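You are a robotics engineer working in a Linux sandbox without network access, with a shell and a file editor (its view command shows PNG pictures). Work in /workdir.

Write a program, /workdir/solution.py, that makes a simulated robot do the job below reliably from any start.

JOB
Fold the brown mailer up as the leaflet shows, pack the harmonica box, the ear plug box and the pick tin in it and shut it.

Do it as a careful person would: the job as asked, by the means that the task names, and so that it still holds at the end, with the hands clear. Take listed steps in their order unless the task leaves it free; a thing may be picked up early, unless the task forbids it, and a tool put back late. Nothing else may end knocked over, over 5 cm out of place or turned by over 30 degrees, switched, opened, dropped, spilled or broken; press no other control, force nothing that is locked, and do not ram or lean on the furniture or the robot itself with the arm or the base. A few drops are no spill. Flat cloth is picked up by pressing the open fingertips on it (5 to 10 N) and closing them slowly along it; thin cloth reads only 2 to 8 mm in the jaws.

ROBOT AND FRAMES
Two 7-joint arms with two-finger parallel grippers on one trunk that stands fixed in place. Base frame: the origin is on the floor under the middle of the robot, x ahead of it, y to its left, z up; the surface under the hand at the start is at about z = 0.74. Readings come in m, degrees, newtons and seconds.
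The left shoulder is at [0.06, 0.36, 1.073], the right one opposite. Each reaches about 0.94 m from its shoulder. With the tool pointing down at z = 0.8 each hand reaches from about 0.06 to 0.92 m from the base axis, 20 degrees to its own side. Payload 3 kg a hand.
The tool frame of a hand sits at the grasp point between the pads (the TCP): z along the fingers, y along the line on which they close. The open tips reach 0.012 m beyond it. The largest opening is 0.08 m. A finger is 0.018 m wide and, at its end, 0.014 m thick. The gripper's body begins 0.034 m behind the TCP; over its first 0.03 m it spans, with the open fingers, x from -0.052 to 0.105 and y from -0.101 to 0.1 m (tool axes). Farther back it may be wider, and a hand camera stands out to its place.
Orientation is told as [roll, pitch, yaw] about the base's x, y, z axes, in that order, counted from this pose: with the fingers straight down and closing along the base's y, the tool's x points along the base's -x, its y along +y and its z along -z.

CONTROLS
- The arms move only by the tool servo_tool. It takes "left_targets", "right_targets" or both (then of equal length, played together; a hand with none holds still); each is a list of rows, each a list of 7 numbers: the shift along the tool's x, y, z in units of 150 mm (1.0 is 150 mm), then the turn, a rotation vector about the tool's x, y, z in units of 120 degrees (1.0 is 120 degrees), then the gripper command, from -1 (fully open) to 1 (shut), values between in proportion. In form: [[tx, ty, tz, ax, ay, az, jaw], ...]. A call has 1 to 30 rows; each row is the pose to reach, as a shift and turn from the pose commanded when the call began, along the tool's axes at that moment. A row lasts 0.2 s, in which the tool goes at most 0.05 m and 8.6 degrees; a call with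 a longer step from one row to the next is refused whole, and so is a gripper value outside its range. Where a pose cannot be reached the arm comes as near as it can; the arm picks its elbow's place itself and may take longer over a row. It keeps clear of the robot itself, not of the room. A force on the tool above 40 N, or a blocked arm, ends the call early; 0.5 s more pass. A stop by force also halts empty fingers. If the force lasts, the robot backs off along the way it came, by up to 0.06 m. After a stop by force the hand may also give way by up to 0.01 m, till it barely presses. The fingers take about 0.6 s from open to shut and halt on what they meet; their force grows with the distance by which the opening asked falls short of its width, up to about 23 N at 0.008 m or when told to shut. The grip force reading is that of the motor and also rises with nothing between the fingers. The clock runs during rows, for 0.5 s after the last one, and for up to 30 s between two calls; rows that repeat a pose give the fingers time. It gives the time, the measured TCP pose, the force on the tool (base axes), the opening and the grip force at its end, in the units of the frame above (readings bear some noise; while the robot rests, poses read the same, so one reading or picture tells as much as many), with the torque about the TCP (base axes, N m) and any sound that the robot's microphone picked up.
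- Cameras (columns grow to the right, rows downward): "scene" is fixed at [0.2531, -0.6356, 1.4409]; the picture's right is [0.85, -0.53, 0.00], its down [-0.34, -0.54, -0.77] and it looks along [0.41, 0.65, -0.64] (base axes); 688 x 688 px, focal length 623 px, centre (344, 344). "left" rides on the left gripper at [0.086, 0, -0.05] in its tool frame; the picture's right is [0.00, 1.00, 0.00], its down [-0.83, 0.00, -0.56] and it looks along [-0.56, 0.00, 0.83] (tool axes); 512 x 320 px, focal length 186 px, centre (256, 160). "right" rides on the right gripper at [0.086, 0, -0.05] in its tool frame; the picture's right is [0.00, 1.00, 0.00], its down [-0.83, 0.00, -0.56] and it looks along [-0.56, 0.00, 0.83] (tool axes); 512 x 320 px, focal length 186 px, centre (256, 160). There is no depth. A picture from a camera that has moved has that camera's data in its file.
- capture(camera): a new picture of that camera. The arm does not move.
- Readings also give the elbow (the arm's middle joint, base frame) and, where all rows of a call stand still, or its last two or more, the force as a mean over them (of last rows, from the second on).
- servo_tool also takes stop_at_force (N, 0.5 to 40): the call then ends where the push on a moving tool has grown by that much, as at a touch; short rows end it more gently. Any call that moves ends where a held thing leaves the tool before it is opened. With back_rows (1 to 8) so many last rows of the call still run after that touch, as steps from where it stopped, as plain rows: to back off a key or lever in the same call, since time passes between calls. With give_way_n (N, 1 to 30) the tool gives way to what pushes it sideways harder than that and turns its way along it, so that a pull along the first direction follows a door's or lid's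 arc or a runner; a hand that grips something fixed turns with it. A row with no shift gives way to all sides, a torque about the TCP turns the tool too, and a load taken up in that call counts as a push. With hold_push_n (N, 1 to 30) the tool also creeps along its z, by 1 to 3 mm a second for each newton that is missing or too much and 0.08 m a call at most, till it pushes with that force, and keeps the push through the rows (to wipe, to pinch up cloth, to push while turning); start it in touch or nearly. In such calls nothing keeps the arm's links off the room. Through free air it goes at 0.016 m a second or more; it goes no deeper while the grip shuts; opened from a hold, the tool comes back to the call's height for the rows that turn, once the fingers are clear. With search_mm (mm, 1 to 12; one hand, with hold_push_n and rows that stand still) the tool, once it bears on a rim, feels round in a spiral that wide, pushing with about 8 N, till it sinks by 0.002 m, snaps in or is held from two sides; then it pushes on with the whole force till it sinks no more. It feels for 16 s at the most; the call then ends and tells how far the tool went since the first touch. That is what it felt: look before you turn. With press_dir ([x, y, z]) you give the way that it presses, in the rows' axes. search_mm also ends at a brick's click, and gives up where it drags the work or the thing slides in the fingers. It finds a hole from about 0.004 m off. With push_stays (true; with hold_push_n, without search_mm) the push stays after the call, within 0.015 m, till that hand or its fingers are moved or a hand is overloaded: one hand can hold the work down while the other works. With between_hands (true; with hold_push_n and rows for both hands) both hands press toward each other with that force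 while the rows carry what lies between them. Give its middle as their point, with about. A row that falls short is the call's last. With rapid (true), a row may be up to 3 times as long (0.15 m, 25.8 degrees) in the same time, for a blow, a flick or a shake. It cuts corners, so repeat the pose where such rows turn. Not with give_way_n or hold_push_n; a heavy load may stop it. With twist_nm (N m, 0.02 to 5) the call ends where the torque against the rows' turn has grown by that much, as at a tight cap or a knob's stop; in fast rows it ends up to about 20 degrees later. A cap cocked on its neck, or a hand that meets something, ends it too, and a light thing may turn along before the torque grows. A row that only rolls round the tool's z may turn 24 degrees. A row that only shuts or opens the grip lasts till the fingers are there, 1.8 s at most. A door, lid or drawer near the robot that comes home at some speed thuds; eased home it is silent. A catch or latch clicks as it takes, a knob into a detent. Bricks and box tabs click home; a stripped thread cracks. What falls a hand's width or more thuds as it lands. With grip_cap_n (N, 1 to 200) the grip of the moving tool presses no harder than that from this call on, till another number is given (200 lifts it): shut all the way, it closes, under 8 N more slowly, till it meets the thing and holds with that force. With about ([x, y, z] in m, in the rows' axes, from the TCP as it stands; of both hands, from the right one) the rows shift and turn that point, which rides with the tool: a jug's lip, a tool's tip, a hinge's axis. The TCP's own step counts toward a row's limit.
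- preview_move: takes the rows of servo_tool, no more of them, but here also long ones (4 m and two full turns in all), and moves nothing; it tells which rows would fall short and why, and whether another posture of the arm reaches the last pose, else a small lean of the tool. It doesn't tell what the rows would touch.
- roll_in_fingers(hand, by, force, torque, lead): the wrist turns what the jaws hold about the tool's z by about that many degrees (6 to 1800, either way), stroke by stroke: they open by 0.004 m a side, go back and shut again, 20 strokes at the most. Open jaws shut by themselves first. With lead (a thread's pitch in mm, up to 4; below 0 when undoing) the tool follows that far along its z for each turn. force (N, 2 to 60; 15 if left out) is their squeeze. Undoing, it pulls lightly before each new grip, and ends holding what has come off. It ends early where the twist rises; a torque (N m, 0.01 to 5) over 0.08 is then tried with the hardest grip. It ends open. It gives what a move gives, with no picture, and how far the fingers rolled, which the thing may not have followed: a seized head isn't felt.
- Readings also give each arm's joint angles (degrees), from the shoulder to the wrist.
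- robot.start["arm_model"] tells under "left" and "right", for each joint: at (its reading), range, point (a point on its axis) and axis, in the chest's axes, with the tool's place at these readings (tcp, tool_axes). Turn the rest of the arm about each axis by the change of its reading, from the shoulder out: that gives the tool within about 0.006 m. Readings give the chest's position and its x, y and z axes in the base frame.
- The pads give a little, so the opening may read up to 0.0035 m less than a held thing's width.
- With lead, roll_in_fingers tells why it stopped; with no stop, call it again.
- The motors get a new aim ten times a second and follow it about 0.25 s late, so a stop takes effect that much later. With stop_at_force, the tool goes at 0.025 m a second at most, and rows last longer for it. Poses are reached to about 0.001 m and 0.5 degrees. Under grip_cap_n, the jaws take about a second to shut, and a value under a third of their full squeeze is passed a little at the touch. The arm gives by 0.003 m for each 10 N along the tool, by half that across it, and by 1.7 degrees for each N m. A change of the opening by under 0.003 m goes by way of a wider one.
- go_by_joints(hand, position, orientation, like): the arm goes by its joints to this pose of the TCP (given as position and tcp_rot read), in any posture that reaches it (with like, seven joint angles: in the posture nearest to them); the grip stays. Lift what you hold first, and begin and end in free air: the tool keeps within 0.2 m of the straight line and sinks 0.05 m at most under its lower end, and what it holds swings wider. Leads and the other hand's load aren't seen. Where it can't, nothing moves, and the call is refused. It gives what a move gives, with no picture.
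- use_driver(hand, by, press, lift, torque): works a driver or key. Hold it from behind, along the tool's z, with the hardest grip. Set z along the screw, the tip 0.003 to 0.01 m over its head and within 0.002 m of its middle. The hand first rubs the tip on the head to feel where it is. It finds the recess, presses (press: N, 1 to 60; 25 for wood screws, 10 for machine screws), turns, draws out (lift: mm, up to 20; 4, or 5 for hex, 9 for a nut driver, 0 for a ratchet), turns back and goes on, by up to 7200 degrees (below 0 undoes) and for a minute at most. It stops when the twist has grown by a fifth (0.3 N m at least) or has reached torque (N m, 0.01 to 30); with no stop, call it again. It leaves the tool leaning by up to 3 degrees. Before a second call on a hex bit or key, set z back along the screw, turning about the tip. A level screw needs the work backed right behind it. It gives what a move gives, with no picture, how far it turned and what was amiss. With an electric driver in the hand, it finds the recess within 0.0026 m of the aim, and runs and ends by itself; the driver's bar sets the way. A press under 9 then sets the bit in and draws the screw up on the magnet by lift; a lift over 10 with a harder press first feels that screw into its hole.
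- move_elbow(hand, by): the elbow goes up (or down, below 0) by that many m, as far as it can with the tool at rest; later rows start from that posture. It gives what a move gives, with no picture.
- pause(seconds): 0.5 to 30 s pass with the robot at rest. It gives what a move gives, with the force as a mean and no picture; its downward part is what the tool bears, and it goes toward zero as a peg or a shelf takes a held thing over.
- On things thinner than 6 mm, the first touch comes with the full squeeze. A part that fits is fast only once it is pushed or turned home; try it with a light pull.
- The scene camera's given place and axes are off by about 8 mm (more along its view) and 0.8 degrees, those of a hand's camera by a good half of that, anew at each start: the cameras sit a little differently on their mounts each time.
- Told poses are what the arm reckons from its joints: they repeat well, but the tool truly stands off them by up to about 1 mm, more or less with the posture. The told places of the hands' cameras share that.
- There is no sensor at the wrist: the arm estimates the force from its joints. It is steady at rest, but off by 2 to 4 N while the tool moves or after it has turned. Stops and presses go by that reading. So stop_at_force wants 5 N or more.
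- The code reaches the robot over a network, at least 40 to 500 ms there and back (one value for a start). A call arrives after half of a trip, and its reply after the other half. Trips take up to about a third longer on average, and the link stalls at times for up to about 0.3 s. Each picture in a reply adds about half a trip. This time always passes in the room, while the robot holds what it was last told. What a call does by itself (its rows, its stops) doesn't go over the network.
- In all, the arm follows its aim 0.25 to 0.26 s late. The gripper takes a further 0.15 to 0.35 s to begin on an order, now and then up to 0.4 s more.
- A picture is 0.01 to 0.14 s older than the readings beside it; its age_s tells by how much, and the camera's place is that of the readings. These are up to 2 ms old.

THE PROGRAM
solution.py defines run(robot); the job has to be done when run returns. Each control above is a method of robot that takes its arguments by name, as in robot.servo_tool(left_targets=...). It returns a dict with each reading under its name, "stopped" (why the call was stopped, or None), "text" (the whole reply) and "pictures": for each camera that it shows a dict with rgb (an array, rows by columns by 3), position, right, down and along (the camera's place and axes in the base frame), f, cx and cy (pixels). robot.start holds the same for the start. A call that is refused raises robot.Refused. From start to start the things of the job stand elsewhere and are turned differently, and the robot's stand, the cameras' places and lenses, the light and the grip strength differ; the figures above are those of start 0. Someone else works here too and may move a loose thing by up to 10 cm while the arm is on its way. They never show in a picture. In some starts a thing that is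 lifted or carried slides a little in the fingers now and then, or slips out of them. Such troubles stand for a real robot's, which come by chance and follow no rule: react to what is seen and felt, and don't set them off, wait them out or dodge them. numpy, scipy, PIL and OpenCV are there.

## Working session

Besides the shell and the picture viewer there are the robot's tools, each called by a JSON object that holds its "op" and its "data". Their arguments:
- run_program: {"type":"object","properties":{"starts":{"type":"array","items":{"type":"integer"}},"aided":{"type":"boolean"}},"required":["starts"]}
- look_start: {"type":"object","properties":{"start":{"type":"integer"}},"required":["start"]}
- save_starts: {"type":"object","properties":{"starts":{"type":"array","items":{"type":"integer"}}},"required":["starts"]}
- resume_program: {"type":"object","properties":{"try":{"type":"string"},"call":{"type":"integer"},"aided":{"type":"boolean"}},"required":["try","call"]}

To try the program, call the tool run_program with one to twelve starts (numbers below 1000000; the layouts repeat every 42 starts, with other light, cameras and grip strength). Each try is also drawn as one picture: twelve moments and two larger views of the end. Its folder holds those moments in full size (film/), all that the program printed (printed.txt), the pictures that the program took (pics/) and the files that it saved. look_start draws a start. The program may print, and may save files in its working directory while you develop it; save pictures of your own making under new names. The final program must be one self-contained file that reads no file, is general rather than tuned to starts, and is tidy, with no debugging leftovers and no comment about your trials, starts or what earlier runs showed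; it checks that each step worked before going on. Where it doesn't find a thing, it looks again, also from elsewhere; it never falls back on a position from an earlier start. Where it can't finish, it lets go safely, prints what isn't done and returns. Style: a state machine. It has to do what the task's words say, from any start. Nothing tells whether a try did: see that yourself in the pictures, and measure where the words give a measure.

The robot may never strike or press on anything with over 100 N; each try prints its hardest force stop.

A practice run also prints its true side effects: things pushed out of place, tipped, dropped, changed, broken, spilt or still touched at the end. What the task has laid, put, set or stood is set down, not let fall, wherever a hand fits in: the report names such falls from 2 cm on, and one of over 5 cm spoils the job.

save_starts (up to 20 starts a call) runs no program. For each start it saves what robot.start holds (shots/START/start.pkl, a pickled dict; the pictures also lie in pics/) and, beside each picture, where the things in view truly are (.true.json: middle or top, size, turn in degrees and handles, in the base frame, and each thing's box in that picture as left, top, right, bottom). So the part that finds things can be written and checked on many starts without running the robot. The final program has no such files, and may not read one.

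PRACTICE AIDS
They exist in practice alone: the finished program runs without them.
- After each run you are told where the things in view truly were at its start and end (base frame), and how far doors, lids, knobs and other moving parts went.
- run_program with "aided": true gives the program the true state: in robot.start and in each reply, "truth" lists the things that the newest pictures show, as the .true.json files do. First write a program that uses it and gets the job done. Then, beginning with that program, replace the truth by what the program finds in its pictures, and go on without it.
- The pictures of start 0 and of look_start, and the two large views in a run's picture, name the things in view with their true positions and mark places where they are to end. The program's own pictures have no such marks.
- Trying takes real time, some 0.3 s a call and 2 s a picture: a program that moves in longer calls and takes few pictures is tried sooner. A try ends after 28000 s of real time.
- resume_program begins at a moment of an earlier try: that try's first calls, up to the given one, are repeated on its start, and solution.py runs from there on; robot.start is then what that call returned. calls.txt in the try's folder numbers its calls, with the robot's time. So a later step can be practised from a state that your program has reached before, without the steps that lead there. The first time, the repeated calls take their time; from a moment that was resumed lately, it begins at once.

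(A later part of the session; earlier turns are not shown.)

```bash
cd /workdir && cat src/d_search* src/e_arms* src/f_eyes* src/g_plan*
```

```text
CELL = 4.0
GRID_X, GRID_Y = np.arange(60, 1200, CELL), np.arange(-560, 760, CELL)
Thing = namedtuple('Thing', 'size bevel hues')
THINGS = {'ear plug box': Thing((68, 48, 18), 0, [(100, 175)]),
          'pick tin': Thing((61, 37, 17), 4, [(-15, 12), (-15, 14)]),
          'harmonica box': Thing((106, 32, 22), 0, [(205, 255), (213, 255), (217, 255)])}


def yellow_slopes(views, state):
    """A map of the table plane, seen from above: the way in which it gets more like the wood."""
    ground = np.stack(np.meshgrid(GRID_X, GRID_Y, [TABLE + 1.5], indexing='ij'), -1)[:, :, 0]
    total, count = 0.0, 0.0
    for view in views:
        pixel = view.project(state, ground).astype(np.float32)
        yellow = np.log(cv2.remap(view.colour, pixel, None, cv2.INTER_LINEAR) + 1) @ CHANNELS[2]
        slope = np.dstack(np.gradient(cv2.GaussianBlur(yellow, (0, 0), 1.2)))
        seen = view.shows(state, ground[::3, ::3].reshape(-1, 3)).reshape(len(GRID_X[::3]), -1)
        seen = cv2.erode(cv2.resize(seen.astype(np.float32), yellow.shape[::-1]), np.ones((5, 5)))
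        total += seen[..., None] * slope / (np.linalg.norm(slope, axis=2, keepdims=True) + 0.4)
        count += seen[..., None]
    return (total / np.maximum(count, 1)).astype(np.float32)


def blank_candidates(slopes, count=3):
    """The poses at which the flat blank's outline suits the map best."""
    half = 72
    cells = np.stack(np.meshgrid(*[np.arange(-half, half + 1) * CELL] * 2, indexing='ij'), -1)
    found = []
    for yaw in range(-120, 240, 4):
        card = BLANK.panel_at(cells @ rz(yaw)[:2, :2]) < 255
        outward = -np.dstack(np.gradient(cv2.GaussianBlur(card.astype(np.float32), (0, 0), 1.5)))
        _, score, _, (j, i) = cv2.minMaxLoc(cv2.matchTemplate(slopes, outward, cv2.TM_CCORR))
        found.append((score, {'x': GRID_X[i + half], 'y': GRID_Y[j + half], 'yaw': float(yaw)}))
    peaks = [b for a, b, c in zip(found[-1:] + found, found, found[1:] + found)
             if a[0] < b[0] >= c[0]]
    return [pose for _, pose in sorted(peaks, key=lambda peak: -peak[0])[:count]]


def table_corner(slopes, state):
    """Where the table's front edge (x) and its left edge (y) run, around the mailer."""
    rise = slopes[:, GRID_Y < state['y'] + 200, 0].sum(1)
    front = GRID_X[np.argmax(rise * (GRID_X < state['x']))]
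    fall = -slopes[(GRID_X > front) & (GRID_X < front + 550), :, 1].sum(0)
    return np.array([front, GRID_Y[np.argmax(fall * (GRID_Y > state['y']))]])


def thing_corners(name, pose, base=0.0):
    (length, width, height), bevel, _ = THINGS[name]
    box = np.vstack([corners((-x, -y, 0), (x, y, height))
                     for x, y in np.array([length, width]) / 2 - np.eye(2) * bevel])
    return box @ rz(pose[2]).T + (pose[0], pose[1], TABLE + base)


def find_thing(view, state, name, base=0.0):
    """x, y and yaw of a thing that lies flat at that height, from the outline of its colour."""
    length, width, height = THINGS[name].size
    hue, saturation, _ = cv2.split(cv2.cvtColor(view.colour - 8, cv2.COLOR_RGB2HSV))
    ways = unit(np.arange(0, 360, 10))
    eye, axes = view.camera(state)
    best, least = None, 0.06
    for low, high in THINGS[name].hues:
        mask = ((wrap(hue, 120) > low) & (wrap(hue, 120) < high) & (saturation > 0.2))
        mask = cv2.morphologyEx(mask.astype(np.uint8), cv2.MORPH_CLOSE, np.ones((5, 5)))
        for contour in cv2.findContours(mask, cv2.RETR_EXTERNAL, cv2.CHAIN_APPROX_SIMPLE)[0]:
            hull = cv2.convexHull(contour)[:, 0]
            rays = np.c_[(hull - view.middle) / view.focal, np.ones(len(hull))] @ axes.T
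            if cv2.contourArea(hull) < 150 or rays[:, 2].max() > -0.1:
                continue
            top = eye + rays * (TABLE + base + 0.7 * height - eye[2]) / rays[:, 2:]
            middle, sides, angle = cv2.minAreaRect(top[:, :2].astype(np.float32))
            if not (0.7 < max(sides) / length < 1.6 and 0.7 < min(sides) / width < 2.2):
                continue
            extent = (hull @ ways).max(0)

            def misfit(pose):
                pixel = view.project(state, thing_corners(name, pose, base))
                gaps = (pixel @ ways).max(0) - extent
                return gaps - np.clip(gaps.mean(), 0, 2.5)      # colour ends short of the edge

            fit = least_squares(misfit, [*middle, angle + 90 * (sides[1] > sides[0])], method='lm')
            error = np.sqrt(np.mean(fit.fun ** 2) / cv2.contourArea(hull))
            if error < least:
                best, least = fit.x, error
    return best


# ---------------------------------------------------------------- moving

class Trouble(Exception):
    """The job cannot go on."""


# A waypoint: place of the TCP, tool axes and jaw gap (None keeps them), then its pace: at most
# step mm and turn degrees a row, in at least so many rows.
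Way = namedtuple('Way', 'place axes gap step turn rows', defaults=(None, None, None, 40, 8, 1))
MIDDLE_YAW = {'left': -65, 'right': 80}
POSE_NOISE = np.diag([0.55 ** 2] * 3 + [np.radians(0.15) ** 2] * 3)


def lean_and_yaw(hand, axes):
    """Tool axes as two angles of lean and a yaw within the range of that hand's wrist."""
    up = -axes[:, 2]
    hinge = np.cross((0, 0, 1), up)
    size = np.linalg.norm(hinge) + 1e-12
    lean = hinge / size * np.degrees(np.arctan2(size, up[2]))
    level = turn_by(-lean) @ axes @ DOWN
    yaw = np.degrees(np.arctan2(level[1, 0], level[0, 0]))
    return np.array([lean[0], lean[1], wrap(yaw, MIDDLE_YAW[hand])])


def axes_between(hand, start, end, count):
    path = np.linspace(lean_and_yaw(hand, start), lean_and_yaw(hand, end), count + 1)
    return [turn_by((a, b, 0)) @ rz(yaw) @ DOWN for a, b, yaw in path]


class Arms:
    """Plays waypoints on the robot and keeps track of the poses that it was told."""

    def __init__(self, robot):
        self.robot, self.reading = robot, dict(robot.start)
        self.aim, self.aim_doubt, self.clicks = {}, {}, 0
        for hand in HANDS:
            self.aim[hand] = Way(gap=min(self.width(hand), 80))
            self.adopt_measured_pose(hand)

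    def pose(self, hand):
        turn = Rotation.from_euler('xyz', self.reading[hand + '_tcp_rot'], degrees=True)
        return np.array(self.reading[hand + '_position']) * 1000, turn.as_matrix() @ DOWN

    def width(self, hand):
        return self.reading[hand + '_grip_width'] * 1000

    def lag(self, hand):
        """How far the hand has given way to what it touches."""
        return self.pose(hand)[0] - self.aim[hand].place

    def call(self, control, **arguments):
        try:
            reply = getattr(self.robot, control)(**arguments)
        except self.robot.Refused as refusal:
            raise Trouble(f'the robot refused a move: {refusal}') from refusal
        self.reading.update(reply)
        self.clicks += 'heard: click' in reply['text']
        return reply

    def wait(self, seconds):
        self.call('pause', seconds=seconds)

    def limit_grip(self, hand, force):
        self.call('servo_tool', **{hand + '_targets': self.targets(hand, [self.aim[hand]])},
                  grip_cap_n=force)

    def view(self, hand):
        picture = self.call('capture', camera=hand)['pictures'][hand]
        return View(hand, picture, {h: (*self.pose(h), self.width(h)) for h in HANDS})

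    def set_posture(self, hand, way, joints):
        angles = Rotation.from_matrix(way.axes @ DOWN).as_euler('xyz', degrees=True)
        self.call('go_by_joints', hand=hand, position=[x / 1000 for x in way.place],
                  orientation=angles.tolist(), like=joints)
        self.adopt_measured_pose(hand)

    def adopt_measured_pose(self, hand):
        self.aim[hand] = Way(*self.pose(hand), self.aim[hand].gap)
        self.aim_doubt[hand] = 2 * POSE_NOISE

    def advance_aim(self, hand, aim, free):
        """Rows are relative, so the aim drifts; in free air the measured pose corrects it."""
        lever = np.eye(6)
        lever[:3, 3:] = np.cross(np.eye(3), self.aim[hand].place - aim.place)
        doubt = lever @ self.aim_doubt[hand] @ lever.T + 0.003 * POSE_NOISE
        self.aim[hand], self.aim_doubt[hand] = aim, doubt
        error = np.r_[self.lag(hand), np.radians(turn_of(self.pose(hand)[1] @ aim.axes.T))]
        if free and np.linalg.norm(error[:3]) > 2.5:
            self.adopt_measured_pose(hand)
        elif free:
            gain = doubt @ np.linalg.inv(doubt + POSE_NOISE)
            fix = gain @ error
            self.aim[hand] = Way(aim.place + fix[:3], turn_by(np.degrees(fix[3:])) @ aim.axes,
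                                 aim.gap)
            self.aim_doubt[hand] = doubt - gain @ doubt

    def cut_into_rows(self, paths):
        rows, here = {hand: [] for hand in paths}, dict(self.aim)
        for ways in zip(*paths.values()):
            goals, count = {}, 1
            for hand, way in zip(paths, ways):
                goal = goals[hand] = Way(*(old if new is None else new
                                           for old, new in zip(here[hand][:3], way)))
                turns = axes_between(hand, here[hand].axes, goal.axes, 4)
                angle = 4 * max(np.linalg.norm(turn_of(a.T @ b)) for a, b in zip(turns, turns[1:]))
                length = np.linalg.norm(goal.place - here[hand].place)
                count = max(count, way.rows, int(max(length / way.step, angle / way.turn) + 0.999))
            for hand, goal in goals.items():
                poses = zip(np.linspace(here[hand].place, goal.place, count + 1),
                            axes_between(hand, here[hand].axes, goal.axes, count))
                rows[hand] += [Way(place, axes, goal.gap) for place, axes in poses][1:]
                here[hand] = rows[hand][-1]
        return rows

    def targets(self, hand, rows):
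        place, axes = self.aim[hand][:2]
        return [np.r_[(row.place - place) @ axes / 150, turn_of(axes.T @ row.axes) / 120,
                      1 - row.gap / 40].tolist() for row in rows]

    def rows_after_stop(self, rows, why):
        """What is left of a stopped move, led in by a slow return to where it broke off."""
        row = re.search(r'row (\d+)', why)
        done = max(0, int(row[1]) - 2) if row else 0
        rest = {hand: rows[hand][done:] if hand in rows else [self.aim[hand]] for hand in HANDS}
        for hand in HANDS:
            self.adopt_measured_pose(hand)
        moved = [hand for hand in HANDS if hand in rows
                 or np.linalg.norm(rest[hand][0].place - self.aim[hand].place) > 1.5]
        lead = self.cut_into_rows({hand: [Way(*rest[hand][0][:3], 1.2, 1)] for hand in moved})
        count = max(map(len, rest.values()))
        return {hand: lead[hand] + (rest[hand] + rest[hand][-1:] * count)[1:count]
                for hand in moved}

    def accept_shortfall(self, hand, goal):
        self.adopt_measured_pose(hand)
        place, axes = self.pose(hand)
        if max(np.linalg.norm(goal.place - place) / 12,
               np.linalg.norm(turn_of(goal.axes @ axes.T)) / 4) > 1:
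            raise Trouble('a pose is out of reach')

    def move(self, paths, free=False):
        """Play the hands' waypoints together.  free: they end touching nothing."""
        rows, stops = self.cut_into_rows(paths), 0
        while any(rows.values()):
            reply = self.call('servo_tool', **{hand + '_targets': self.targets(hand, part[:30])
                                               for hand, part in rows.items()})
            if reply['stopped']:
                rows, stops = self.rows_after_stop(rows, reply['stopped']), stops + 1
                if stops > (2 if 'force' in reply['stopped'] else 5):
                    raise Trouble('a hand is blocked')
            else:
                for hand, part in rows.items():
                    if f'{hand} hand out of reach' in reply['text']:
                        self.accept_shortfall(hand, part[:30][-1])
                    else:
                        self.advance_aim(hand, part[:30][-1], free and len(part) <= 30)
                rows = {hand: part[30:] for hand, part in rows.items()}

    def go(self, hand, *ways, free=False):
        self.move({hand: ways}, free)


def camera_at(eye, axes, **more):
    return Way(np.asarray(eye) - axes @ (86, 0, -50), axes, **more)


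def from_side(side, lean, camera=-1):
    """Tool axes that lean out to a side and close along X; the camera is inside (+1) or outside."""
    return rx(-side * lean) @ rz(90 * side * camera) @ DOWN


class Frame:
    """The mailer's frame; it makes waypoints out of places and axes given in it."""

    def __init__(self, x, y, yaw):
        self.pose = np.array([x, y, yaw])
        self.origin, self.turn = np.array([x, y, TABLE]), rz(yaw)

    def to_base(self, place):
        return self.origin + np.asarray(place) @ self.turn.T

    def way(self, place, axes, gap=None, point=TIP, **pace):
        """Bring that point of the tool to the place."""
        return Way(self.to_base(place - axes @ point), self.turn @ axes, gap, **pace)

    def touch(self, place, normal, axes, gap, **pace):
        """Bring the fingertips onto a face that runs through the place."""
        tips = corners((-8.7, -gap / 2 - 13.5, 0), (8.7, gap / 2 + 13.5, 0))
        return self.way(place - (tips @ axes.T @ normal).min() * np.asarray(normal), axes, gap,
                        **pace)


class FrontGrip:
    """A hand on the top edge of the front wall, y out from the middle and leaning to that side."""

    def __init__(self, hold, frame, angle):
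        self.hold, self.frame, self.angle = hold, frame, angle
        self.hand, self.y, self.lean, self.height = hold

    def way(self, angle=None, gap=None, out=0, lift=0, rock=0, upright=False, **pace):
        """The wall at that angle, the floor lifted or rocked up about its back crease."""
        angle = self.angle if angle is None else angle
        axes = ry((self.angle if upright else angle) - 90) @ from_side(np.sign(self.y), self.lean)
        x, z = (self.height + out) * unit(angle)
        place = (49, 0, 1.5) + ry(rock) @ (-98 - x, self.y, z + lift)
        return self.frame.way(place, ry(rock) @ axes, gap, **pace)

    def rolled(self, angle, pivot, **pace):
        """The floor rolled about a line on the table that runs along X at Y = pivot."""
        place, axes = self.way()[:2]
        hinge, roll = self.frame.to_base((0, pivot, 0)), turn_by(angle * self.frame.turn[:, 0])
        return Way(hinge + roll @ (place - hinge), roll @ axes, **pace)


# ---------------------------------------------------------------- keeping track

GOOD_FIT, FAIR_FIT, POOR_FIT = 0.44, 0.38, 0.3
RIGHT_REST = Way(np.array([450.0, -150.0, 1030.0]), rz(90) @ DOWN, 80)
ELBOW_IN = [-48, -45, 70, 139, 45, 68, -96]     # lets the right hand lean far out for folding
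ELBOW_UP = [29, -15, 0, 142, 0, 53, -62]
LEFT_ELBOW_UP = [-10, -5, 10, 142, 3, 45, -60]


class Eyes:
    """What is known of the mailer's place and folds, of the table and of the three things."""

    def __init__(self, arms):
        self.arms = arms
        self.state = {**dict.fromkeys(POSE + NAMES[1:] + MOUNTS, 0.0), 'mount doubt': MOUNT_DOUBT}
        self.views, self.things, self.table_corner = [], {}, None

    @property
    def frame(self):
        return Frame(*(self.state[key] for key in POSE[:3]))

    def look(self, **ways):
        """Move these hands and take a picture with each."""
        self.arms.move({hand: [way] for hand, way in ways.items()}, free=True)
        return [self.arms.view(hand) for hand in ways]

    def survey(self):
        """Find the flat blank from high above, then calibrate both cameras on it."""
        views = [self.arms.view(hand) for hand in HANDS]
        slopes = yellow_slopes(views, self.state)
        doubt = {'x': 6, 'y': 6, 'yaw': 2.5}
        fit = best_of([fit_mailer(views, {**self.state, **pose}, doubt)
                       for pose in blank_candidates(slopes)])
        if fit.quality < POOR_FIT:
            return False
        pose = {key: fit.state[key] for key in POSE}
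        middle = np.array([pose['x'], pose['y'], TABLE])
        views += self.look(left=camera_at(middle + (-20, 110, 190), ry(26) @ DOWN),
                           right=camera_at(middle + (-50, -220, 150), rz(90) @ DOWN))
        views += self.look(left=camera_at(middle + (90, 110, 200), ry(-10) @ rz(-179) @ DOWN))
        fit = fit_mailer(views, {**self.state, **pose}, doubt)
        if fit.quality < FAIR_FIT:
            return False
        self.state = fit.state
        self.table_corner = table_corner(slopes, self.state)
        self.note_things(views[:2])
        return True

    def note_things(self, views):
        for view in views:
            for name in THINGS:
                pose = find_thing(view, self.state, name)
                if pose is not None:
                    self.things[name] = pose

    def search(self, expected, spreads):
        """The best fit around the last pose, from starts that lie farther and farther off."""
        doubt = {name: 3 for name in ('front', 'back', 'lid', 'flap') if self.state[name]}
        doubt.update(dict.fromkeys(expected, 6), x=4, y=4, yaw=1.5)
        guess, chance = {**self.state, **expected}, np.random.default_rng(0)
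        fits = [fit_mailer(self.views, guess, {**doubt, 'x': 1, 'y': 1, 'yaw': 0.8})]
        for spread in spreads:
            start = self.frame.pose + chance.uniform(-1, 1, 3) * (spread, spread, spread / 6)
            fits.append(fit_mailer(self.views, {**guess, **dict(zip(POSE, start))}, doubt))
            if best_of(fits).quality > GOOD_FIT:
                break
        return best_of(fits, head_start=15)

    def glance(self, expected, wanted=FAIR_FIT):
        """Whether the mailer is seen near its last place, with these folds about as expected."""
        self.views = [self.arms.view(hand) for hand in HANDS]
        fit = self.search(expected, np.linspace(0, 24, 7))
        if fit.quality > wanted:
            self.state = fit.state
        return fit.quality > wanted

    def locate(self, expected=(), spare=()):
        """Find the mailer.  If a glance does not show it, the spare hands rise to see more."""
        if self.glance(dict(expected)):
            return
        for hand in spare:
            back = self.arms.aim[hand]
            self.views += self.look(**{hand: Way(back.place + (0, 0, 70))})
            self.arms.go(hand, back._replace(step=20), free=True)
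        fit = self.search(dict(expected), np.linspace(0, 1, 120) ** 0.5 * 110)
        if fit.quality < POOR_FIT:
            raise Trouble('the mailer is not to be seen')
        self.state = fit.state

    def angle_of(self, panel, least):
        """The angle of a fold in the last pictures; it may have sprung back as far as least."""
        fits = [fit_mailer(self.views, {**self.state, panel: start}, {panel: 7})
                for start in span(self.state[panel], least, 20)]
        self.state[panel] = best_of(fits, head_start=4).state[panel]
        return self.state[panel]

    def measure(self, panel, expected, least, spare=()):
        self.locate({panel: expected}, spare)
        return self.angle_of(panel, least)

    def find(self, name):
        """Look for a thing on the table: first where it was last seen, then all over."""
        spots = [self.things[name][:2]] if name in self.things else []
        spots += [self.table_corner + offset for offset in ((150, -480), (120, -300), (120, -650))]
        for spot, height in zip(spots, [230] * (name in self.things) + [330] * 3):
            eye = (min(spot[0], self.table_corner[0] + 280), spot[1] - 90, TABLE + height)
            view, = self.look(right=camera_at(eye, rz(90) @ DOWN, gap=80))
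            self.things.pop(name, None)
            self.note_things([view])
            if name in self.things:
                return self.things[name]
        raise Trouble(f'the {name} is not to be seen')


# ---------------------------------------------------------------- finding room

RIGHT_SHOULDER, RIGHT_REACH = np.array([60.0, -360.0]), 785.0
# Where the right hand stands out farthest from the mailer: place, axes and gap.
FARTHEST_RIGHT = [((-8, -275, 29), rx(28) @ DOWN, 0), ((78, -158, 127), from_side(RIGHT, 80), 0),
                  ((47, -150, 52), from_side(RIGHT, 75, 1), 80)]


def shortfall(value, wanted):
    return np.maximum(wanted - value, 0)


def leaflet_points(corner):
    """The sloping face and the left end of the leaflet's stand at the back of the table."""
    face = [(345 + 0.53 * z, -y, z) for z in range(0, 270, 15) for y in range(430, 870, 15)]
    end = [(x, -430, z) for z in range(0, 270, 15) for x in range(345, 550, 15) if x > 345 + 0.53 * z]
    return np.array(face + end) + (*corner, TABLE)


def thing_points(things):
    """Points all over the tops of the things."""
    grid = np.array([(x, y, 1) for x in np.linspace(-0.5, 0.5, 7) for y in (-0.5, 0, 0.5)])
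    return np.vstack([np.zeros((0, 3))] + [Frame(*pose).to_base(grid * THINGS[name].size)
                                           for name, pose in things.items()])


def hand_clearance(way, points):
    inside = (points - way.place) @ way.axes
    low, high = hand_boxes(way.gap).transpose(1, 0, 2)[:, :, None]
    return np.maximum(low - inside, inside - high).max(2).min()


class Room:
    """Where the open blank can lie and be slid without pushing anything."""

    def __init__(self, corner, things):
        self.corner = corner
        foot = [(x, -430) for x in range(345, 550, 15)] + [(345, -y) for y in range(430, 700, 15)]
        self.points = np.vstack([corner + foot, thing_points(things)[:, :2]]) @ (1, 1j)
        air = (BLANK.map[::BLANK.SCALE, ::BLANK.SCALE] == 255).astype(np.uint8)
        self.distance = (cv2.distanceTransform(air, cv2.DIST_L2, 5)
                         - cv2.distanceTransform(1 - air, cv2.DIST_L2, 5))
        self.obstacles = np.vstack([leaflet_points(corner), thing_points(things)])
        self.work_place = self.best_work_place()

    def clearance(self, poses):
        seen = (self.points - (poses[..., :2] @ (1, 1j))[..., None]) \
            * np.exp(-1j * np.radians(poses[..., 2:]))
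        i, j = (np.clip(v + BLANK.BORDER, 0, len(self.distance) - 1).astype(int)
                for v in (seen.real, seen.imag))
        return self.distance[i, j].min(-1)

    def best_work_place(self):
        """The pose for folding: on the table, in reach of both hands, and with room for them."""
        poses = np.array([(x, y, 0) for x in np.arange(max(475, self.corner[0] + 100), 620, 8)
                          for y in self.corner[1] - np.arange(110, 210, 8)])
        reach = np.linalg.norm(poses[:, :2] - (50, 28) - RIGHT_SHOULDER, axis=1)
        for_blank = self.clearance(poses)
        for_hand = np.array([[hand_clearance(Frame(*pose).way(*reaching), self.obstacles)
                              for reaching in FARTHEST_RIGHT] for pose in poses])
        cost = (np.linalg.norm(poses[:, :2] - (492, self.corner[1] - 170), axis=1)
                + 2 * shortfall(for_blank, 40) + 5 * shortfall(for_blank, 8)
                + (shortfall(for_hand, 25) + 10 * shortfall(for_hand, 3)).sum(1)
                + 20 * shortfall(RIGHT_REACH, reach))
        return poses[np.argmin(cost)]

    def path(self, start, goal, grip_y):
        """Poses from start to goal, by way of the detour that keeps best clear."""
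        detours = np.random.default_rng(0).normal(size=(300, 1, 3)) * (50, 60, 15)
        detours[0] = 0
        share = np.linspace(0, 1, 25)[:, None]
        poses = start + (goal - start) * share + detours * np.sin(np.pi * share)
        hand = poses[..., :2] @ (1, 1j) + (-70 + 1j * grip_y) * np.exp(1j * np.radians(poses[..., 2]))
        faults = (shortfall(self.clearance(poses), 15)
                  + 3 * shortfall(RIGHT_REACH, abs(hand - RIGHT_SHOULDER @ (1, 1j)))
                  + 3 * shortfall(poses[..., 0] - self.corner[0], 80)
                  + 3 * shortfall(self.corner[1] - poses[..., 1], 110))
        length = np.linalg.norm(np.diff(poses, axis=1) * (1, 1, 3), axis=2).sum(1)
        return poses[np.argmin(3 * faults.sum(1) + length)]


def choose_grasp(name, pose, obstacles):
    """The waypoint to take a thing from above, and whether it takes it squarely across."""
    length, width, height = THINGS[name].size
    options = []
    for skew, gap in ((0, width + 24), (0, width + 12), (90, length + 14), (22, 80), (-22, 80)):
        for yaw in wrap(pose[2] + skew, 45, 180) + np.array([0, 180]):
            if gap < 83 and yaw < 200:
                way = Frame(*pose[:2], yaw).way((0, 0, height - 10), DOWN, min(gap, 80))
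                options.append((min(hand_clearance(way, obstacles), 4), -len(options), way, skew))
    *_, way, skew = max(options)
    return way, skew == 0
```

```bash
cd /workdir && cat src/h_job*
```

```text
# ---------------------------------------------------------------- the job

# Grips on the front wall: hand, Y, lean and height above the crease.  Each leaves the other hand
# the room that it needs.
SLIDING_HOLD, CROSSED_HOLD = ('right', -64, 22, 48), ('right', 64, 22, 48)
EAR_HOLDS = {RIGHT: ('left', 64, 22, 48), LEFT: ('right', -57, 32, 54)}
WALL_HOLDS = {LEFT: EAR_HOLDS[LEFT], RIGHT: ('left', 50, 35, 55)}
WING_HOLDS = {RIGHT: WALL_HOLDS[RIGHT], LEFT: ('right', -28, 3, 52)}
# Places in the box: X, Y, yaw and the height of what the thing lies on.
BERTHS = {'ear plug box': (4, 21, 0, 3), 'pick tin': (4, -28, 0, 3),
          'harmonica box': (-6, 0, -90, 21)}
FRONT_EDGE = 73.1       # from the front crease
LID_CREASE = np.array([48, 74.6])       # X and height
TUCKING_LID = 42        # the lid's angle at which the flap still clears the front wall
EAR_FOLDED = 74         # a side wall jams on an ear that stands out farther
UP = (0, 0, 1)


class Handwork:
    """Ways of holding the mailer that several steps share."""

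    def __init__(self, robot):
        self.arms = Arms(robot)
        self.eyes = Eyes(self.arms)
        self.go = self.arms.go
        self.grip = None            # the hand on the front wall
        self.presser = None         # the hand that holds the blank down
        self.work_place = None      # the mailer's pose for folding

    def shifted(self, hand, shift, **pace):
        return Way(self.arms.aim[hand].place + self.eyes.frame.turn @ shift, **pace)

    def park(self, side, axes=None):
        axes = from_side(side, 15) if axes is None else axes
        self.go(hand_on(side), self.eyes.frame.way((-30 + 40 * side, 240 * side, 190), axes, 80),
                free=True)

    def rest_right_arm(self, posture):
        self.go('right', Way(self.arms.aim['right'].place.clip((0, -999, TABLE + 100), None)),
                Way(RIGHT_REST.place))
        self.arms.set_posture('right', RIGHT_REST, posture)

    def press(self, hand, x, y, axes, gap, depth):
        """Hold the blank down; the arm's own give sets the force."""
        def tips(z, **pace):
            return self.eyes.frame.touch((x, y, 3 + z), UP, axes, gap, **pace)

        self.go(hand, tips(110), tips(8, step=25), free=True)
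        down = tips(-depth, step=1.5)
        self.presser = hand
        self.go(hand, tips(1.5, step=3), down._replace(place=down.place - (depth / 4, 0, 0)))
        if self.arms.lag(hand)[2] < 1.5:
            raise Trouble('the hand does not bear on the blank')

    def stop_pressing(self, height=120):
        hand, self.presser = self.presser, None
        if hand:
            self.go(hand, self.shifted(hand, (0, 0, 10), step=5),
                    self.shifted(hand, (0, 0, height), step=30), free=True)

    def has_card(self, hand):
        return 1.2 < self.arms.width(hand) < 7

    def holds_front(self, hold):
        """Whether that grip is on, and the wall has not slid in it."""
        if not self.grip or self.grip.hold != hold or not self.has_card(self.grip.hand):
            return False
        spot = (-49, self.grip.y, 0)
        return np.linalg.norm(self.grip.frame.to_base(spot) - self.eyes.frame.to_base(spot)) < 7

    def hold_front(self, hold, upright=True):
        """Take the front wall; only then does the other hand let go of the mailer."""
        if self.holds_front(hold):
            return
        hand = hold[0]
        if self.grip and self.grip.hand == hand:
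            self.release_front()
        elif upright:
            self.park(np.sign(hold[1]))
        for _ in range(3):
            angle = self.eyes.measure('front', self.eyes.state['front'], 40, [hand])
            grip = FrontGrip(hold, self.eyes.frame, 87 if upright else np.clip(angle, 62, 87))
            astride = grip.way(angle, 50, upright=True, step=15)
            above = Way(astride.place - 60 * astride.axes[:, 2], astride.axes, 50)
            self.go(hand, above, astride, free=True)
            self.go(hand, grip.way(angle, 22, upright=True, rows=2),
                    grip.way(gap=12, step=6, rows=3), grip.way(gap=0, rows=2))
            if self.has_card(hand):
                self.release_front()
                self.stop_pressing()
                self.grip, self.eyes.state['front'] = grip, grip.angle
                return
            self.go(hand, Way(gap=50, rows=3), above._replace(step=15), free=True)
        raise Trouble('the front wall cannot be taken hold of')

    def release_front(self):
        grip, self.grip = self.grip, None
        if grip:
            self.go(grip.hand, Way(gap=50, rows=3), grip.way(out=60, step=15), free=True)

    def bear_down(self, angle=87):
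        """Set the held front wall at that angle, and press the floor on the table with it."""
        grip = self.grip
        self.go(grip.hand, *[grip.way(a, lift=-5, step=6) for a in span(grip.angle, angle, 6)])
        grip.angle = self.eyes.state['front'] = angle

    def steady(self, hold):
        """Hold the mailer down by its front wall, back at its work place if it has strayed."""
        if self.grip:
            self.bear_down()
        self.hold_front(hold)
        if (abs(self.eyes.frame.pose - self.work_place) > (24, 24, 5)).any():
            self.park(-np.sign(self.grip.y))
            self.slide(np.linspace(self.grip.frame.pose, self.work_place, 8))
        self.bear_down()

    def slide(self, poses, spare=()):
        """Slide the held mailer through the poses.  Tells whether it arrived."""
        grip, ways = self.grip, []
        for pose in poses:
            grip.frame = Frame(*pose)
            ways.append(grip.way(lift=1, step=14, turn=4))
        self.go(grip.hand, *ways, grip.way())
        self.eyes.state.update(zip(POSE, poses[-1]))
        self.eyes.locate(spare=spare)
        return (abs(self.eyes.frame.pose - poses[-1]) < (12, 12, 4)).all()

    def withdraw(self, hand):
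        place, axes, gap = self.arms.aim[hand][:3]
        back = place - 50 * axes[:, 2]
        self.go(hand, Way(gap=min(max(gap, self.arms.width(hand) + 10), 80), rows=3),
                Way(back, step=10), Way(np.r_[back[:2], max(back[2], TABLE + 260)], step=25))

    def let_go(self):
        """Take both hands off the work; the one that holds it goes last."""
        holder = self.grip.hand if self.grip else self.presser
        for hand in sorted(HANDS, key=lambda hand: hand == holder):
            with suppress(Trouble):
                if hand == holder:
                    self.release_front()
                self.withdraw(hand)


class Folding(Handwork):
    """The steps that make a box of the blank.  Each tells whether it worked."""

    def __init__(self, robot):
        super().__init__(robot)
        self.survey_eyes = cycle([(430, 220, 1130), (480, 120, 1160), (400, 300, 1160)])
        self.pry_heights = cycle([1.5, 0.7, 2.2, 0.0])

    def survey(self):
        self.stop_pressing()
        self.rest_right_arm(ELBOW_IN)
        lookout = camera_at(next(self.survey_eyes), ry(24) @ DOWN, gap=80)
        self.go('left', lookout)
        self.arms.set_posture('left', lookout, LEFT_ELBOW_UP)
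        return self.eyes.survey()

    def pry_side(self):
        """The side of the blank from which the right hand comes at its front edge."""
        return RIGHT if self.eyes.state['yaw'] < 56 else LEFT

    def at_front_edge(self, out, z, y, lean=14, **pace):
        """The low corner of the shut fingers' outer face, that far out from the front crease."""
        axes = from_side(np.sign(y), lean)
        corner = (8.7, 12.8 * np.sign(axes[0, 1]), 12)
        return self.eyes.frame.way((-49 - out, y, z), axes, 0, corner, **pace)

    def on_front_wall(self, angle, radius, dz, y, lean=14, **pace):
        out, z = radius * unit(angle) + 1.5 * unit(angle - 90)
        return self.at_front_edge(out, z + 1.5 + dz, y, lean, **pace)

    def make_room(self):
        """Push the blank on by its front edge if the leaflet is in the way of the prying hand."""
        frame, leaflet = self.eyes.frame, leaflet_points(self.eyes.table_corner)
        ways = [self.at_front_edge(FRONT_EDGE + 9, 0, y * self.pry_side()) for y in (17, 50, 80)]
        push = next((push for push in range(0, 120, 10) if all(
            hand_clearance(way, leaflet - push * frame.turn[:, 0]) > 12 for way in ways)), 120)
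        if not push:
            return True

        def tips(x, z, **pace):
            return frame.way((x - 57.7 - FRONT_EDGE, 5, z), rz(180) @ DOWN, 80, **pace)

        self.go('left', Way(self.arms.aim['left'].place + (-60, 150, 80)))
        self.go('right', tips(60, 130), tips(-8, 40), tips(-8, 8, step=15), free=True)
        self.go('right', tips(-6, 1.5, step=1.5), tips(push + 15, 1.5, step=6),
                tips(push + 5, 10, step=6), tips(push + 5, 130), free=True)
        return 'survey'

    def pry_front(self):
        """Hold the floor down, press a fingertip against the front edge and lift it by friction."""
        side, frame = self.pry_side(), self.eyes.frame
        y, z, radius = 17 * side, next(self.pry_heights), FRONT_EDGE - 4
        if not self.presser:
            self.go('right', frame.way((-150, 150 * side, 130), from_side(side, 14), 0))
            self.press('left', 26, -48 * side, rz(-25 * side) @ ry(22) @ rz(-179) @ DOWN, 50, 8)
        self.go('right', self.at_front_edge(FRONT_EDGE + 9, 35, 60 * side), free=True)
        if not self.eyes.glance({}) or np.linalg.norm(self.eyes.frame.pose - frame.pose) > 12:
            return 'survey'
        self.go('right', self.at_front_edge(FRONT_EDGE + 9, 30, y),
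                self.at_front_edge(FRONT_EDGE + 9, 6, y, step=15), free=True)
        self.go('right', self.at_front_edge(FRONT_EDGE + 7, 3.5, y, step=3),
                self.at_front_edge(FRONT_EDGE + 3, z, y, step=1),
                self.at_front_edge(radius, z, y, step=1))
        y += self.arms.lag('right') @ frame.turn[:, 1]
        self.go('right', *[self.on_front_wall(a, radius - a / 25, z, y) for a in span(0, 36, 2.5)])
        self.go('right', self.on_front_wall(36, FRONT_EDGE + 8, z, y, step=5),
                self.at_front_edge(FRONT_EDGE + 9, 25, y, step=10),
                self.at_front_edge(FRONT_EDGE + 9, 20, 80 * side), free=True)
        return self.eyes.measure('front', 9, 0, ['right']) > 5

    def fold_front(self):
        """Push the front wall up and past upright, and wait there till the crease has set."""
        y, radius = 80 * self.pry_side(), FRONT_EDGE - 3
        rest = max(self.eyes.state['front'], 12)
        low = 3 + radius * (sind(rest) - sind(12))
        self.go('right', self.at_front_edge(FRONT_EDGE + 9, low + 17, y),
                self.at_front_edge(FRONT_EDGE + 7, low, y, step=6),
                self.at_front_edge(radius * cosd(rest) - 0.5, low, y, step=2),
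                *[self.at_front_edge(radius * cosd(a), 3 + radius * (sind(a) - sind(12)), y)
                  for a in span(rest, max(rest, 45), 4)])
        self.go('right', self.on_front_wall(55, FRONT_EDGE, -14, y, 18, step=5),
                self.on_front_wall(70, FRONT_EDGE, -16, y, 22, step=6),
                *[self.on_front_wall(a, 56, 0, y, 22, step=7) for a in span(90, 120, 8)])
        self.arms.wait(4)
        self.go('right', *[self.on_front_wall(a, 58, 0, y, 22, step=10) for a in span(120, 90, 12)],
                self.at_front_edge(70, 60, y, 22, step=10),
                self.at_front_edge(70, 100, y, 22, step=20), free=True)
        angle = self.eyes.measure('front', 67, 0, ['right'])
        return 'pry up the front wall' if angle < 5 else angle > 55

    def turn_to_robot(self):
        """A blank that lies crosswise is turned round far enough for the usual grip."""
        if self.pry_side() == RIGHT:
            return True
        room = Room(self.eyes.table_corner, self.eyes.things)
        self.hold_front(CROSSED_HOLD, upright=False)
        self.stand_by(room.work_place + (20, 70, 0))
        self.slide(room.path(self.grip.frame.pose, room.work_place + (15, -10, 45), self.grip.y))
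        self.release_front()
        self.rest_right_arm(ELBOW_IN)
        self.go('right', self.at_front_edge(70, 110, -80, 22), free=True)
        return self.pry_side() == RIGHT

    def stand_by(self, place):
        way = Frame(*place).way((30, 230, 210), rz(-120) @ DOWN)
        self.go('left', way)
        self.arms.set_posture('left', way, LEFT_ELBOW_UP)

    def slide_to_work_place(self):
        room = Room(self.eyes.table_corner, self.eyes.things)
        self.work_place = room.work_place
        self.hold_front(SLIDING_HOLD, upright=False)
        self.stand_by(room.work_place)
        return self.slide(room.path(self.grip.frame.pose, room.work_place, self.grip.y), ['left'])

    def crease_back(self):
        """Hold the back wall down and rock the floor up, so that the lid then stands off."""
        self.hold_front(SLIDING_HOLD, upright=False)

        def rock(start, end, step):
            self.go('right', *[self.grip.way(self.grip.angle - 0.48 * a, rock=a,
                                             step=step if a > 3 else 3) for a in span(start, end, 6)])

        self.press('left', 98, 62, ry(20) @ rx(-18) @ rz(-160) @ DOWN, 0, 6)
        rock(0, 66, 8)
        self.arms.wait(5)
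        rock(66, 38, 10)
        self.stop_pressing(90)
        self.go('left', self.shifted('left', (-40, 200, 60)), free=True)
        rock(38, 0, 10)
        return self.eyes.measure('back', 27, 0, ['left']) > 18

    def under_lid(self, angle, axes, y=55, off=22, radius=183, **pace):
        """The shut fingers across the outside of the lid, with the back wall at that angle."""
        x, z = radius * unit(angle) + off * unit(angle - 90)
        return self.eyes.frame.way((49 + x, y, 1.5 + z), axes, 0, **pace)

    def raise_back(self):
        """Reach under the lid and swing it over with the back wall."""
        axes, angle = rz(8) @ from_side(LEFT, 55, 1), self.eyes.state['back']
        self.go('left', self.eyes.frame.way((150, 220, 150), axes, 0),
                self.under_lid(angle, axes, 130, 20, 195),
                self.under_lid(angle, axes, 85, 34, 195, step=15),
                self.under_lid(angle, axes, 55, 34, 195, step=10),
                self.under_lid(angle + 3, axes, radius=195, step=10),
                self.under_lid(max(angle + 3, 45), axes, radius=195, step=15), free=True)
        if not self.presser:
            self.release_front()
            self.press('right', -6, -222, from_side(RIGHT, 10), 56, 9)
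            self.eyes.glance({'back': 40, 'tilt': 2}, POOR_FIT)
            self.eyes.state['tilt'] = 0.0
        self.go('left', *[self.under_lid(a, axes, radius=np.interp(a, (30, 90), (195, 183)), step=20)
                          for a in span(48, 142, 8)])
        self.arms.wait(3)
        self.go('left', *[self.under_lid(a, axes, step=30) for a in span(142, 66, 10)],
                self.under_lid(66, axes, 200), free=True)
        return self.eyes.measure('back', 73, 20, ['left']) > 55

    def set_back(self):
        """Press the back wall right down, so that it springs back only as far as upright."""
        frame, axes = self.eyes.frame, rz(-172) @ DOWN

        def push(angle, lean, step):
            x, z = 58 * unit(angle) + 1.5 * unit(angle - 90)
            return frame.way((49 + x, 20, 1.5 + z), ry(lean) @ axes, 0, (-8.7, 0, 12), step=step)

        self.go('left', frame.way((170, 240, 190), rz(-40) @ DOWN),
                frame.way((190, 200, 150), ry(10) @ axes), frame.way((180, 20, 62), ry(15) @ axes),
                free=True)
        self.go('left', push(90, 20, 20), push(110, 20, 10), push(135, 5, 8),
                *[push(a, 0, 3) for a in span(140, 158, 6)])
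        self.arms.wait(7)
        self.go('left', push(135, 0, 8), push(110, 15, 12), push(90, 20, 12),
                frame.way((150, 20, 80), ry(15) @ axes, step=15),
                frame.way((160, 240, 190), rz(-120) @ DOWN))
        self.park(LEFT)
        self.eyes.state.update({'front': 63, 'left back ear': -19, 'right back ear': -19})
        return self.eyes.measure('back', 90, 60, ['left']) > 84

    def fold_front_ear(self, side):
        hand, axes = hand_on(side), from_side(side, 20)
        self.steady(EAR_HOLDS[side])
        self.eyes.locate(spare=[hand])

        def sweep(angle, radius=33, z=42, step=8):
            y, x = radius * unit(angle)
            return self.eyes.frame.way((x - 49, side * (84.8 + y), z), axes, 0, step=step)

        self.go(hand, sweep(-55, 45, 110, 40), sweep(-55, 45, step=20), free=True)
        self.go(hand, *[sweep(a) for a in span(-30, 120, 13)])
        self.arms.wait(6)
        self.go(hand, sweep(100), sweep(70), sweep(40), sweep(30, 40, 110, 20), free=True)
        self.eyes.state['back'] = 71
        return self.eyes.measure(hand + ' front ear', 87, 0, [hand]) > EAR_FOLDED

    def fold_back_ear(self, side):
        hand, axes, frame = hand_on(side), from_side(side, 75, 1), self.eyes.frame
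        slant = 43 / np.tan(np.radians(self.eyes.state['back']))

        def pad(x, y, gap, z=43, **pace):
            point = (0, np.sign(axes[0, 1]) * gap / 2, 12)
            return frame.way((x, side * y, z), axes, gap, point, **pace)

        def sweep(angle, step):
            y, x = np.interp(angle, (0, 90, 150), (37, 33, 27)) * unit(angle)
            x += np.interp(angle, (85, 110), (0, 13.5)) - slant * np.interp(angle, (60, 100), (0, 0.7))
            return pad(49 - x, 84.8 + y, np.interp(angle, (0, 65), (64, 0)), step=step)

        behind = 87 + 1.2 * slant
        self.go(hand, frame.way((-40, side * 220, 190), from_side(side, 15)),
                frame.way((-30, side * 220, 190), from_side(side, 15, 1)), pad(30, 190, 80, 103),
                pad(behind, 150, 80, 52, step=25), pad(behind, 112, 80, 52, step=10), free=True)
        self.go(hand, pad(60, 118, 70, 50, step=8), *[sweep(a, 8) for a in span(0, 155, 10.5)])
        self.arms.wait(5)
        self.go(hand, *[sweep(a, 10) for a in span(155, 95, 15)], pad(0, 125, 0, step=12),
                pad(-10, 200, 0, 103), free=True)
        self.eyes.state['back'] = 78
        if self.eyes.measure(hand + ' back ear', 84, -20, [hand]) < EAR_FOLDED:
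            return False
        return self.eyes.angle_of(hand + ' front ear', 55) > EAR_FOLDED or f'fold the {hand} front ear'

    def straighten_back(self):
        """The side walls only roll home over the ears of an upright back wall."""
        axes = from_side(LEFT, 60, 1)
        self.go('left', self.under_lid(68, axes, 200, 35), self.under_lid(68, axes, off=35, step=25),
                free=True)
        self.go('left', *[self.under_lid(a, axes, step=12) for a in span(68, 93, 8)])
        self.go('left', self.under_lid(88, axes, step=3), self.under_lid(80, axes, step=15),
                self.under_lid(80, axes, 200))
        self.park(LEFT, DOWN)
        return self.eyes.measure('back', 90, 70, ['left']) > 85

    def beside_wall(self, side, y, z, gap=0, **pace):
        """The outer face of the inner finger, leaning in at a side wall."""
        point = (0, -side * (gap / 2 + 13.5 if gap else 12.8), 12)
        return self.eyes.frame.way((-8, side * y, z), rx(-side * 28) @ DOWN, gap, point, **pace)

    def astride_wall(self, side, z, gap, lean=0, **pace):
        """The fingers astride a side wall, with the outer pad against it."""
        point = (0, side * max(gap, 9) / 2, 12)
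        return self.eyes.frame.way((-8, side * 89.7, z), rx(-side * lean) @ DOWN, gap, point, **pace)

    def raise_side_wall(self, side):
        """Roll the floor to lift the strip's end, reach under it and stand it up."""
        hand, grip, pivot = hand_on(side), self.grip, -135 if side == LEFT else 90
        self.go(hand, self.beside_wall(side, 262, 150), self.beside_wall(side, 262, 35, step=25),
                free=True)
        self.go(grip.hand, grip.way(), grip.rolled(16 * side, pivot, turn=3))
        self.go(hand, self.beside_wall(side, 218, 34, step=10))
        self.go(grip.hand, grip.way(turn=3), grip.way(lift=-5, step=2))
        arc = ((28, 0), (36, 0), (45, 10), (55, 20), (65, 34), (75, 34), (86, 34))
        self.go(hand, *[self.beside_wall(side, 79.2 + 151 * cosd(a), 151 * sind(a) - 18, gap, step=10)
                        for a, gap in arc])
        self.bear_down(90)
        self.eyes.state.update({'back': 85, hand + ' top': 9, hand + ' inner': 6,
                                hand + ' front ear': 89, hand + ' back ear': 89})
        return self.eyes.measure(hand + ' outer', 84, 0) > 60

    def roll_side_wall(self, side):
        """Roll the strip over the ears, squeeze it double and press its tab into the slot."""
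        hand, clicks = hand_on(side), self.arms.clicks
        self.steady(WALL_HOLDS[side])
        self.park(side, DOWN)
        if not self.raise_side_wall(side):
            return False
        roll = [(88.2, 74.6) + 33 * unit(90 + a) + 1.5 * unit(a) for a in span(0, 100, 14)]
        self.go(hand, self.beside_wall(side, 94, 108, 34, step=8),
                *[self.beside_wall(side, y, z, 34, step=4) for y, z in roll])
        astride = partial(self.astride_wall, side)
        down = ((55, 34, 22), (50, 32, 14), (44, 30, 6), (38, 28, 0), (38, 20, 0))
        self.go(hand, *[astride(*stage, step=3, turn=4, rows=3) for stage in down])
        self.go(hand, *[astride(z, gap, rows=4) for z, gap in ((41, 15), (44, 12), (47, 9), (50, 6))],
                Way(gap=0, rows=2))
        self.go(hand, astride(44, 0, step=3), astride(44, 13, rows=3))
        self.go(hand, astride(35, 13, step=3))
        self.go(hand, astride(31, 0, step=4, rows=3))
        for z in (26, 23, 21, 19.5):
            self.go(hand, astride(z, 0, step=1.5))
            if self.arms.clicks > clicks:
                break
        self.go(hand, astride(29, 0, step=3), Way(gap=30, rows=3), astride(110, 30, step=20),
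                free=True)
        if self.arms.clicks == clicks:
            raise Trouble(f'the tab of the {hand} wall has not clicked home')
        self.eyes.state.update({hand + ' outer': 90, hand + ' top': 82, hand + ' inner': 98,
                                hand + ' front ear': 89, hand + ' back ear': 89})
        return True

    def fold_wing(self, side):
        """Sweep the wing in, and pinch it nearly flat on the lid till the crease has set."""
        hand, axes = hand_on(side), from_side(side, 80)
        self.steady(WING_HOLDS[side])
        self.eyes.locate(spare=[hand])
        frame = self.eyes.frame

        def pad(x, y, **pace):
            gap = np.clip(2 * (78 - x), 0, 80)
            return frame.way((x + gap / 2, side * y, 127), axes, gap, **pace)

        def sweep(angle):
            y, x = np.interp(angle, (0, 90, 150), (50, 46, 38)) * unit(angle)
            hinge = np.interp(angle, (80, 130), (48, 56)) + np.interp(angle, (80, 100), (13.5, 0))
            return pad(hinge - x, 77.2 + y, step=12)

        self.go(hand, frame.way((20, side * 200, 170), from_side(side, 40), 0), pad(20, 158),
                pad(78, 158, step=25), pad(78, 127, step=15), free=True)
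        self.go(hand, *[sweep(a) for a in span(0, 125, 11)])
        self.go(hand, *[frame.way((46, side * y, 127), axes, gap, rows=2)
                        for y, gap in ((52, 60), (46, 40), (43, 28), (43, 17))])
        self.arms.wait(8)
        self.go(hand, Way(gap=80, rows=2), frame.way((15, side * 43, 127), axes, step=12),
                frame.way((15, side * 150, 127), axes, step=25), free=True)
        return self.eyes.measure(hand + ' wing', 93, 0, [hand]) > 82

    def open_lid(self):
        """Take the lid back by its flap, out of the way; this creases the flap too."""
        frame = self.eyes.frame

        def flap(lid, radius=49, gap=None, **pace):
            x, z = (49, 1.5 + radius) + 73.1 * unit(86) + 94.5 * unit(90 + lid)
            return frame.way((x, 36, z), from_side(LEFT, 24), gap, **pace)

        self.go('left', frame.way((0, 240, 260), from_side(LEFT, 15, 0)),
                frame.way((50, 160, 290), from_side(LEFT, 22), 70), flap(0, 100), flap(0, step=20),
                free=True)
        self.go('left', flap(0, gap=0, rows=2))
        self.go('left', *[flap(a, step=15) for a in span(0, -120, 8)])
        self.arms.wait(6)
        self.go('left', *[flap(a, step=15) for a in span(-120, -80, 9)])
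        self.go('left', flap(-80, gap=50, rows=2), flap(-80, 130, step=20),
                frame.way((140, 250, 220), from_side(LEFT, 22)), free=True)
        self.eyes.state.update(flap=76, back=86)
        return self.eyes.measure('lid', -70, -90, ['left']) < -45
```

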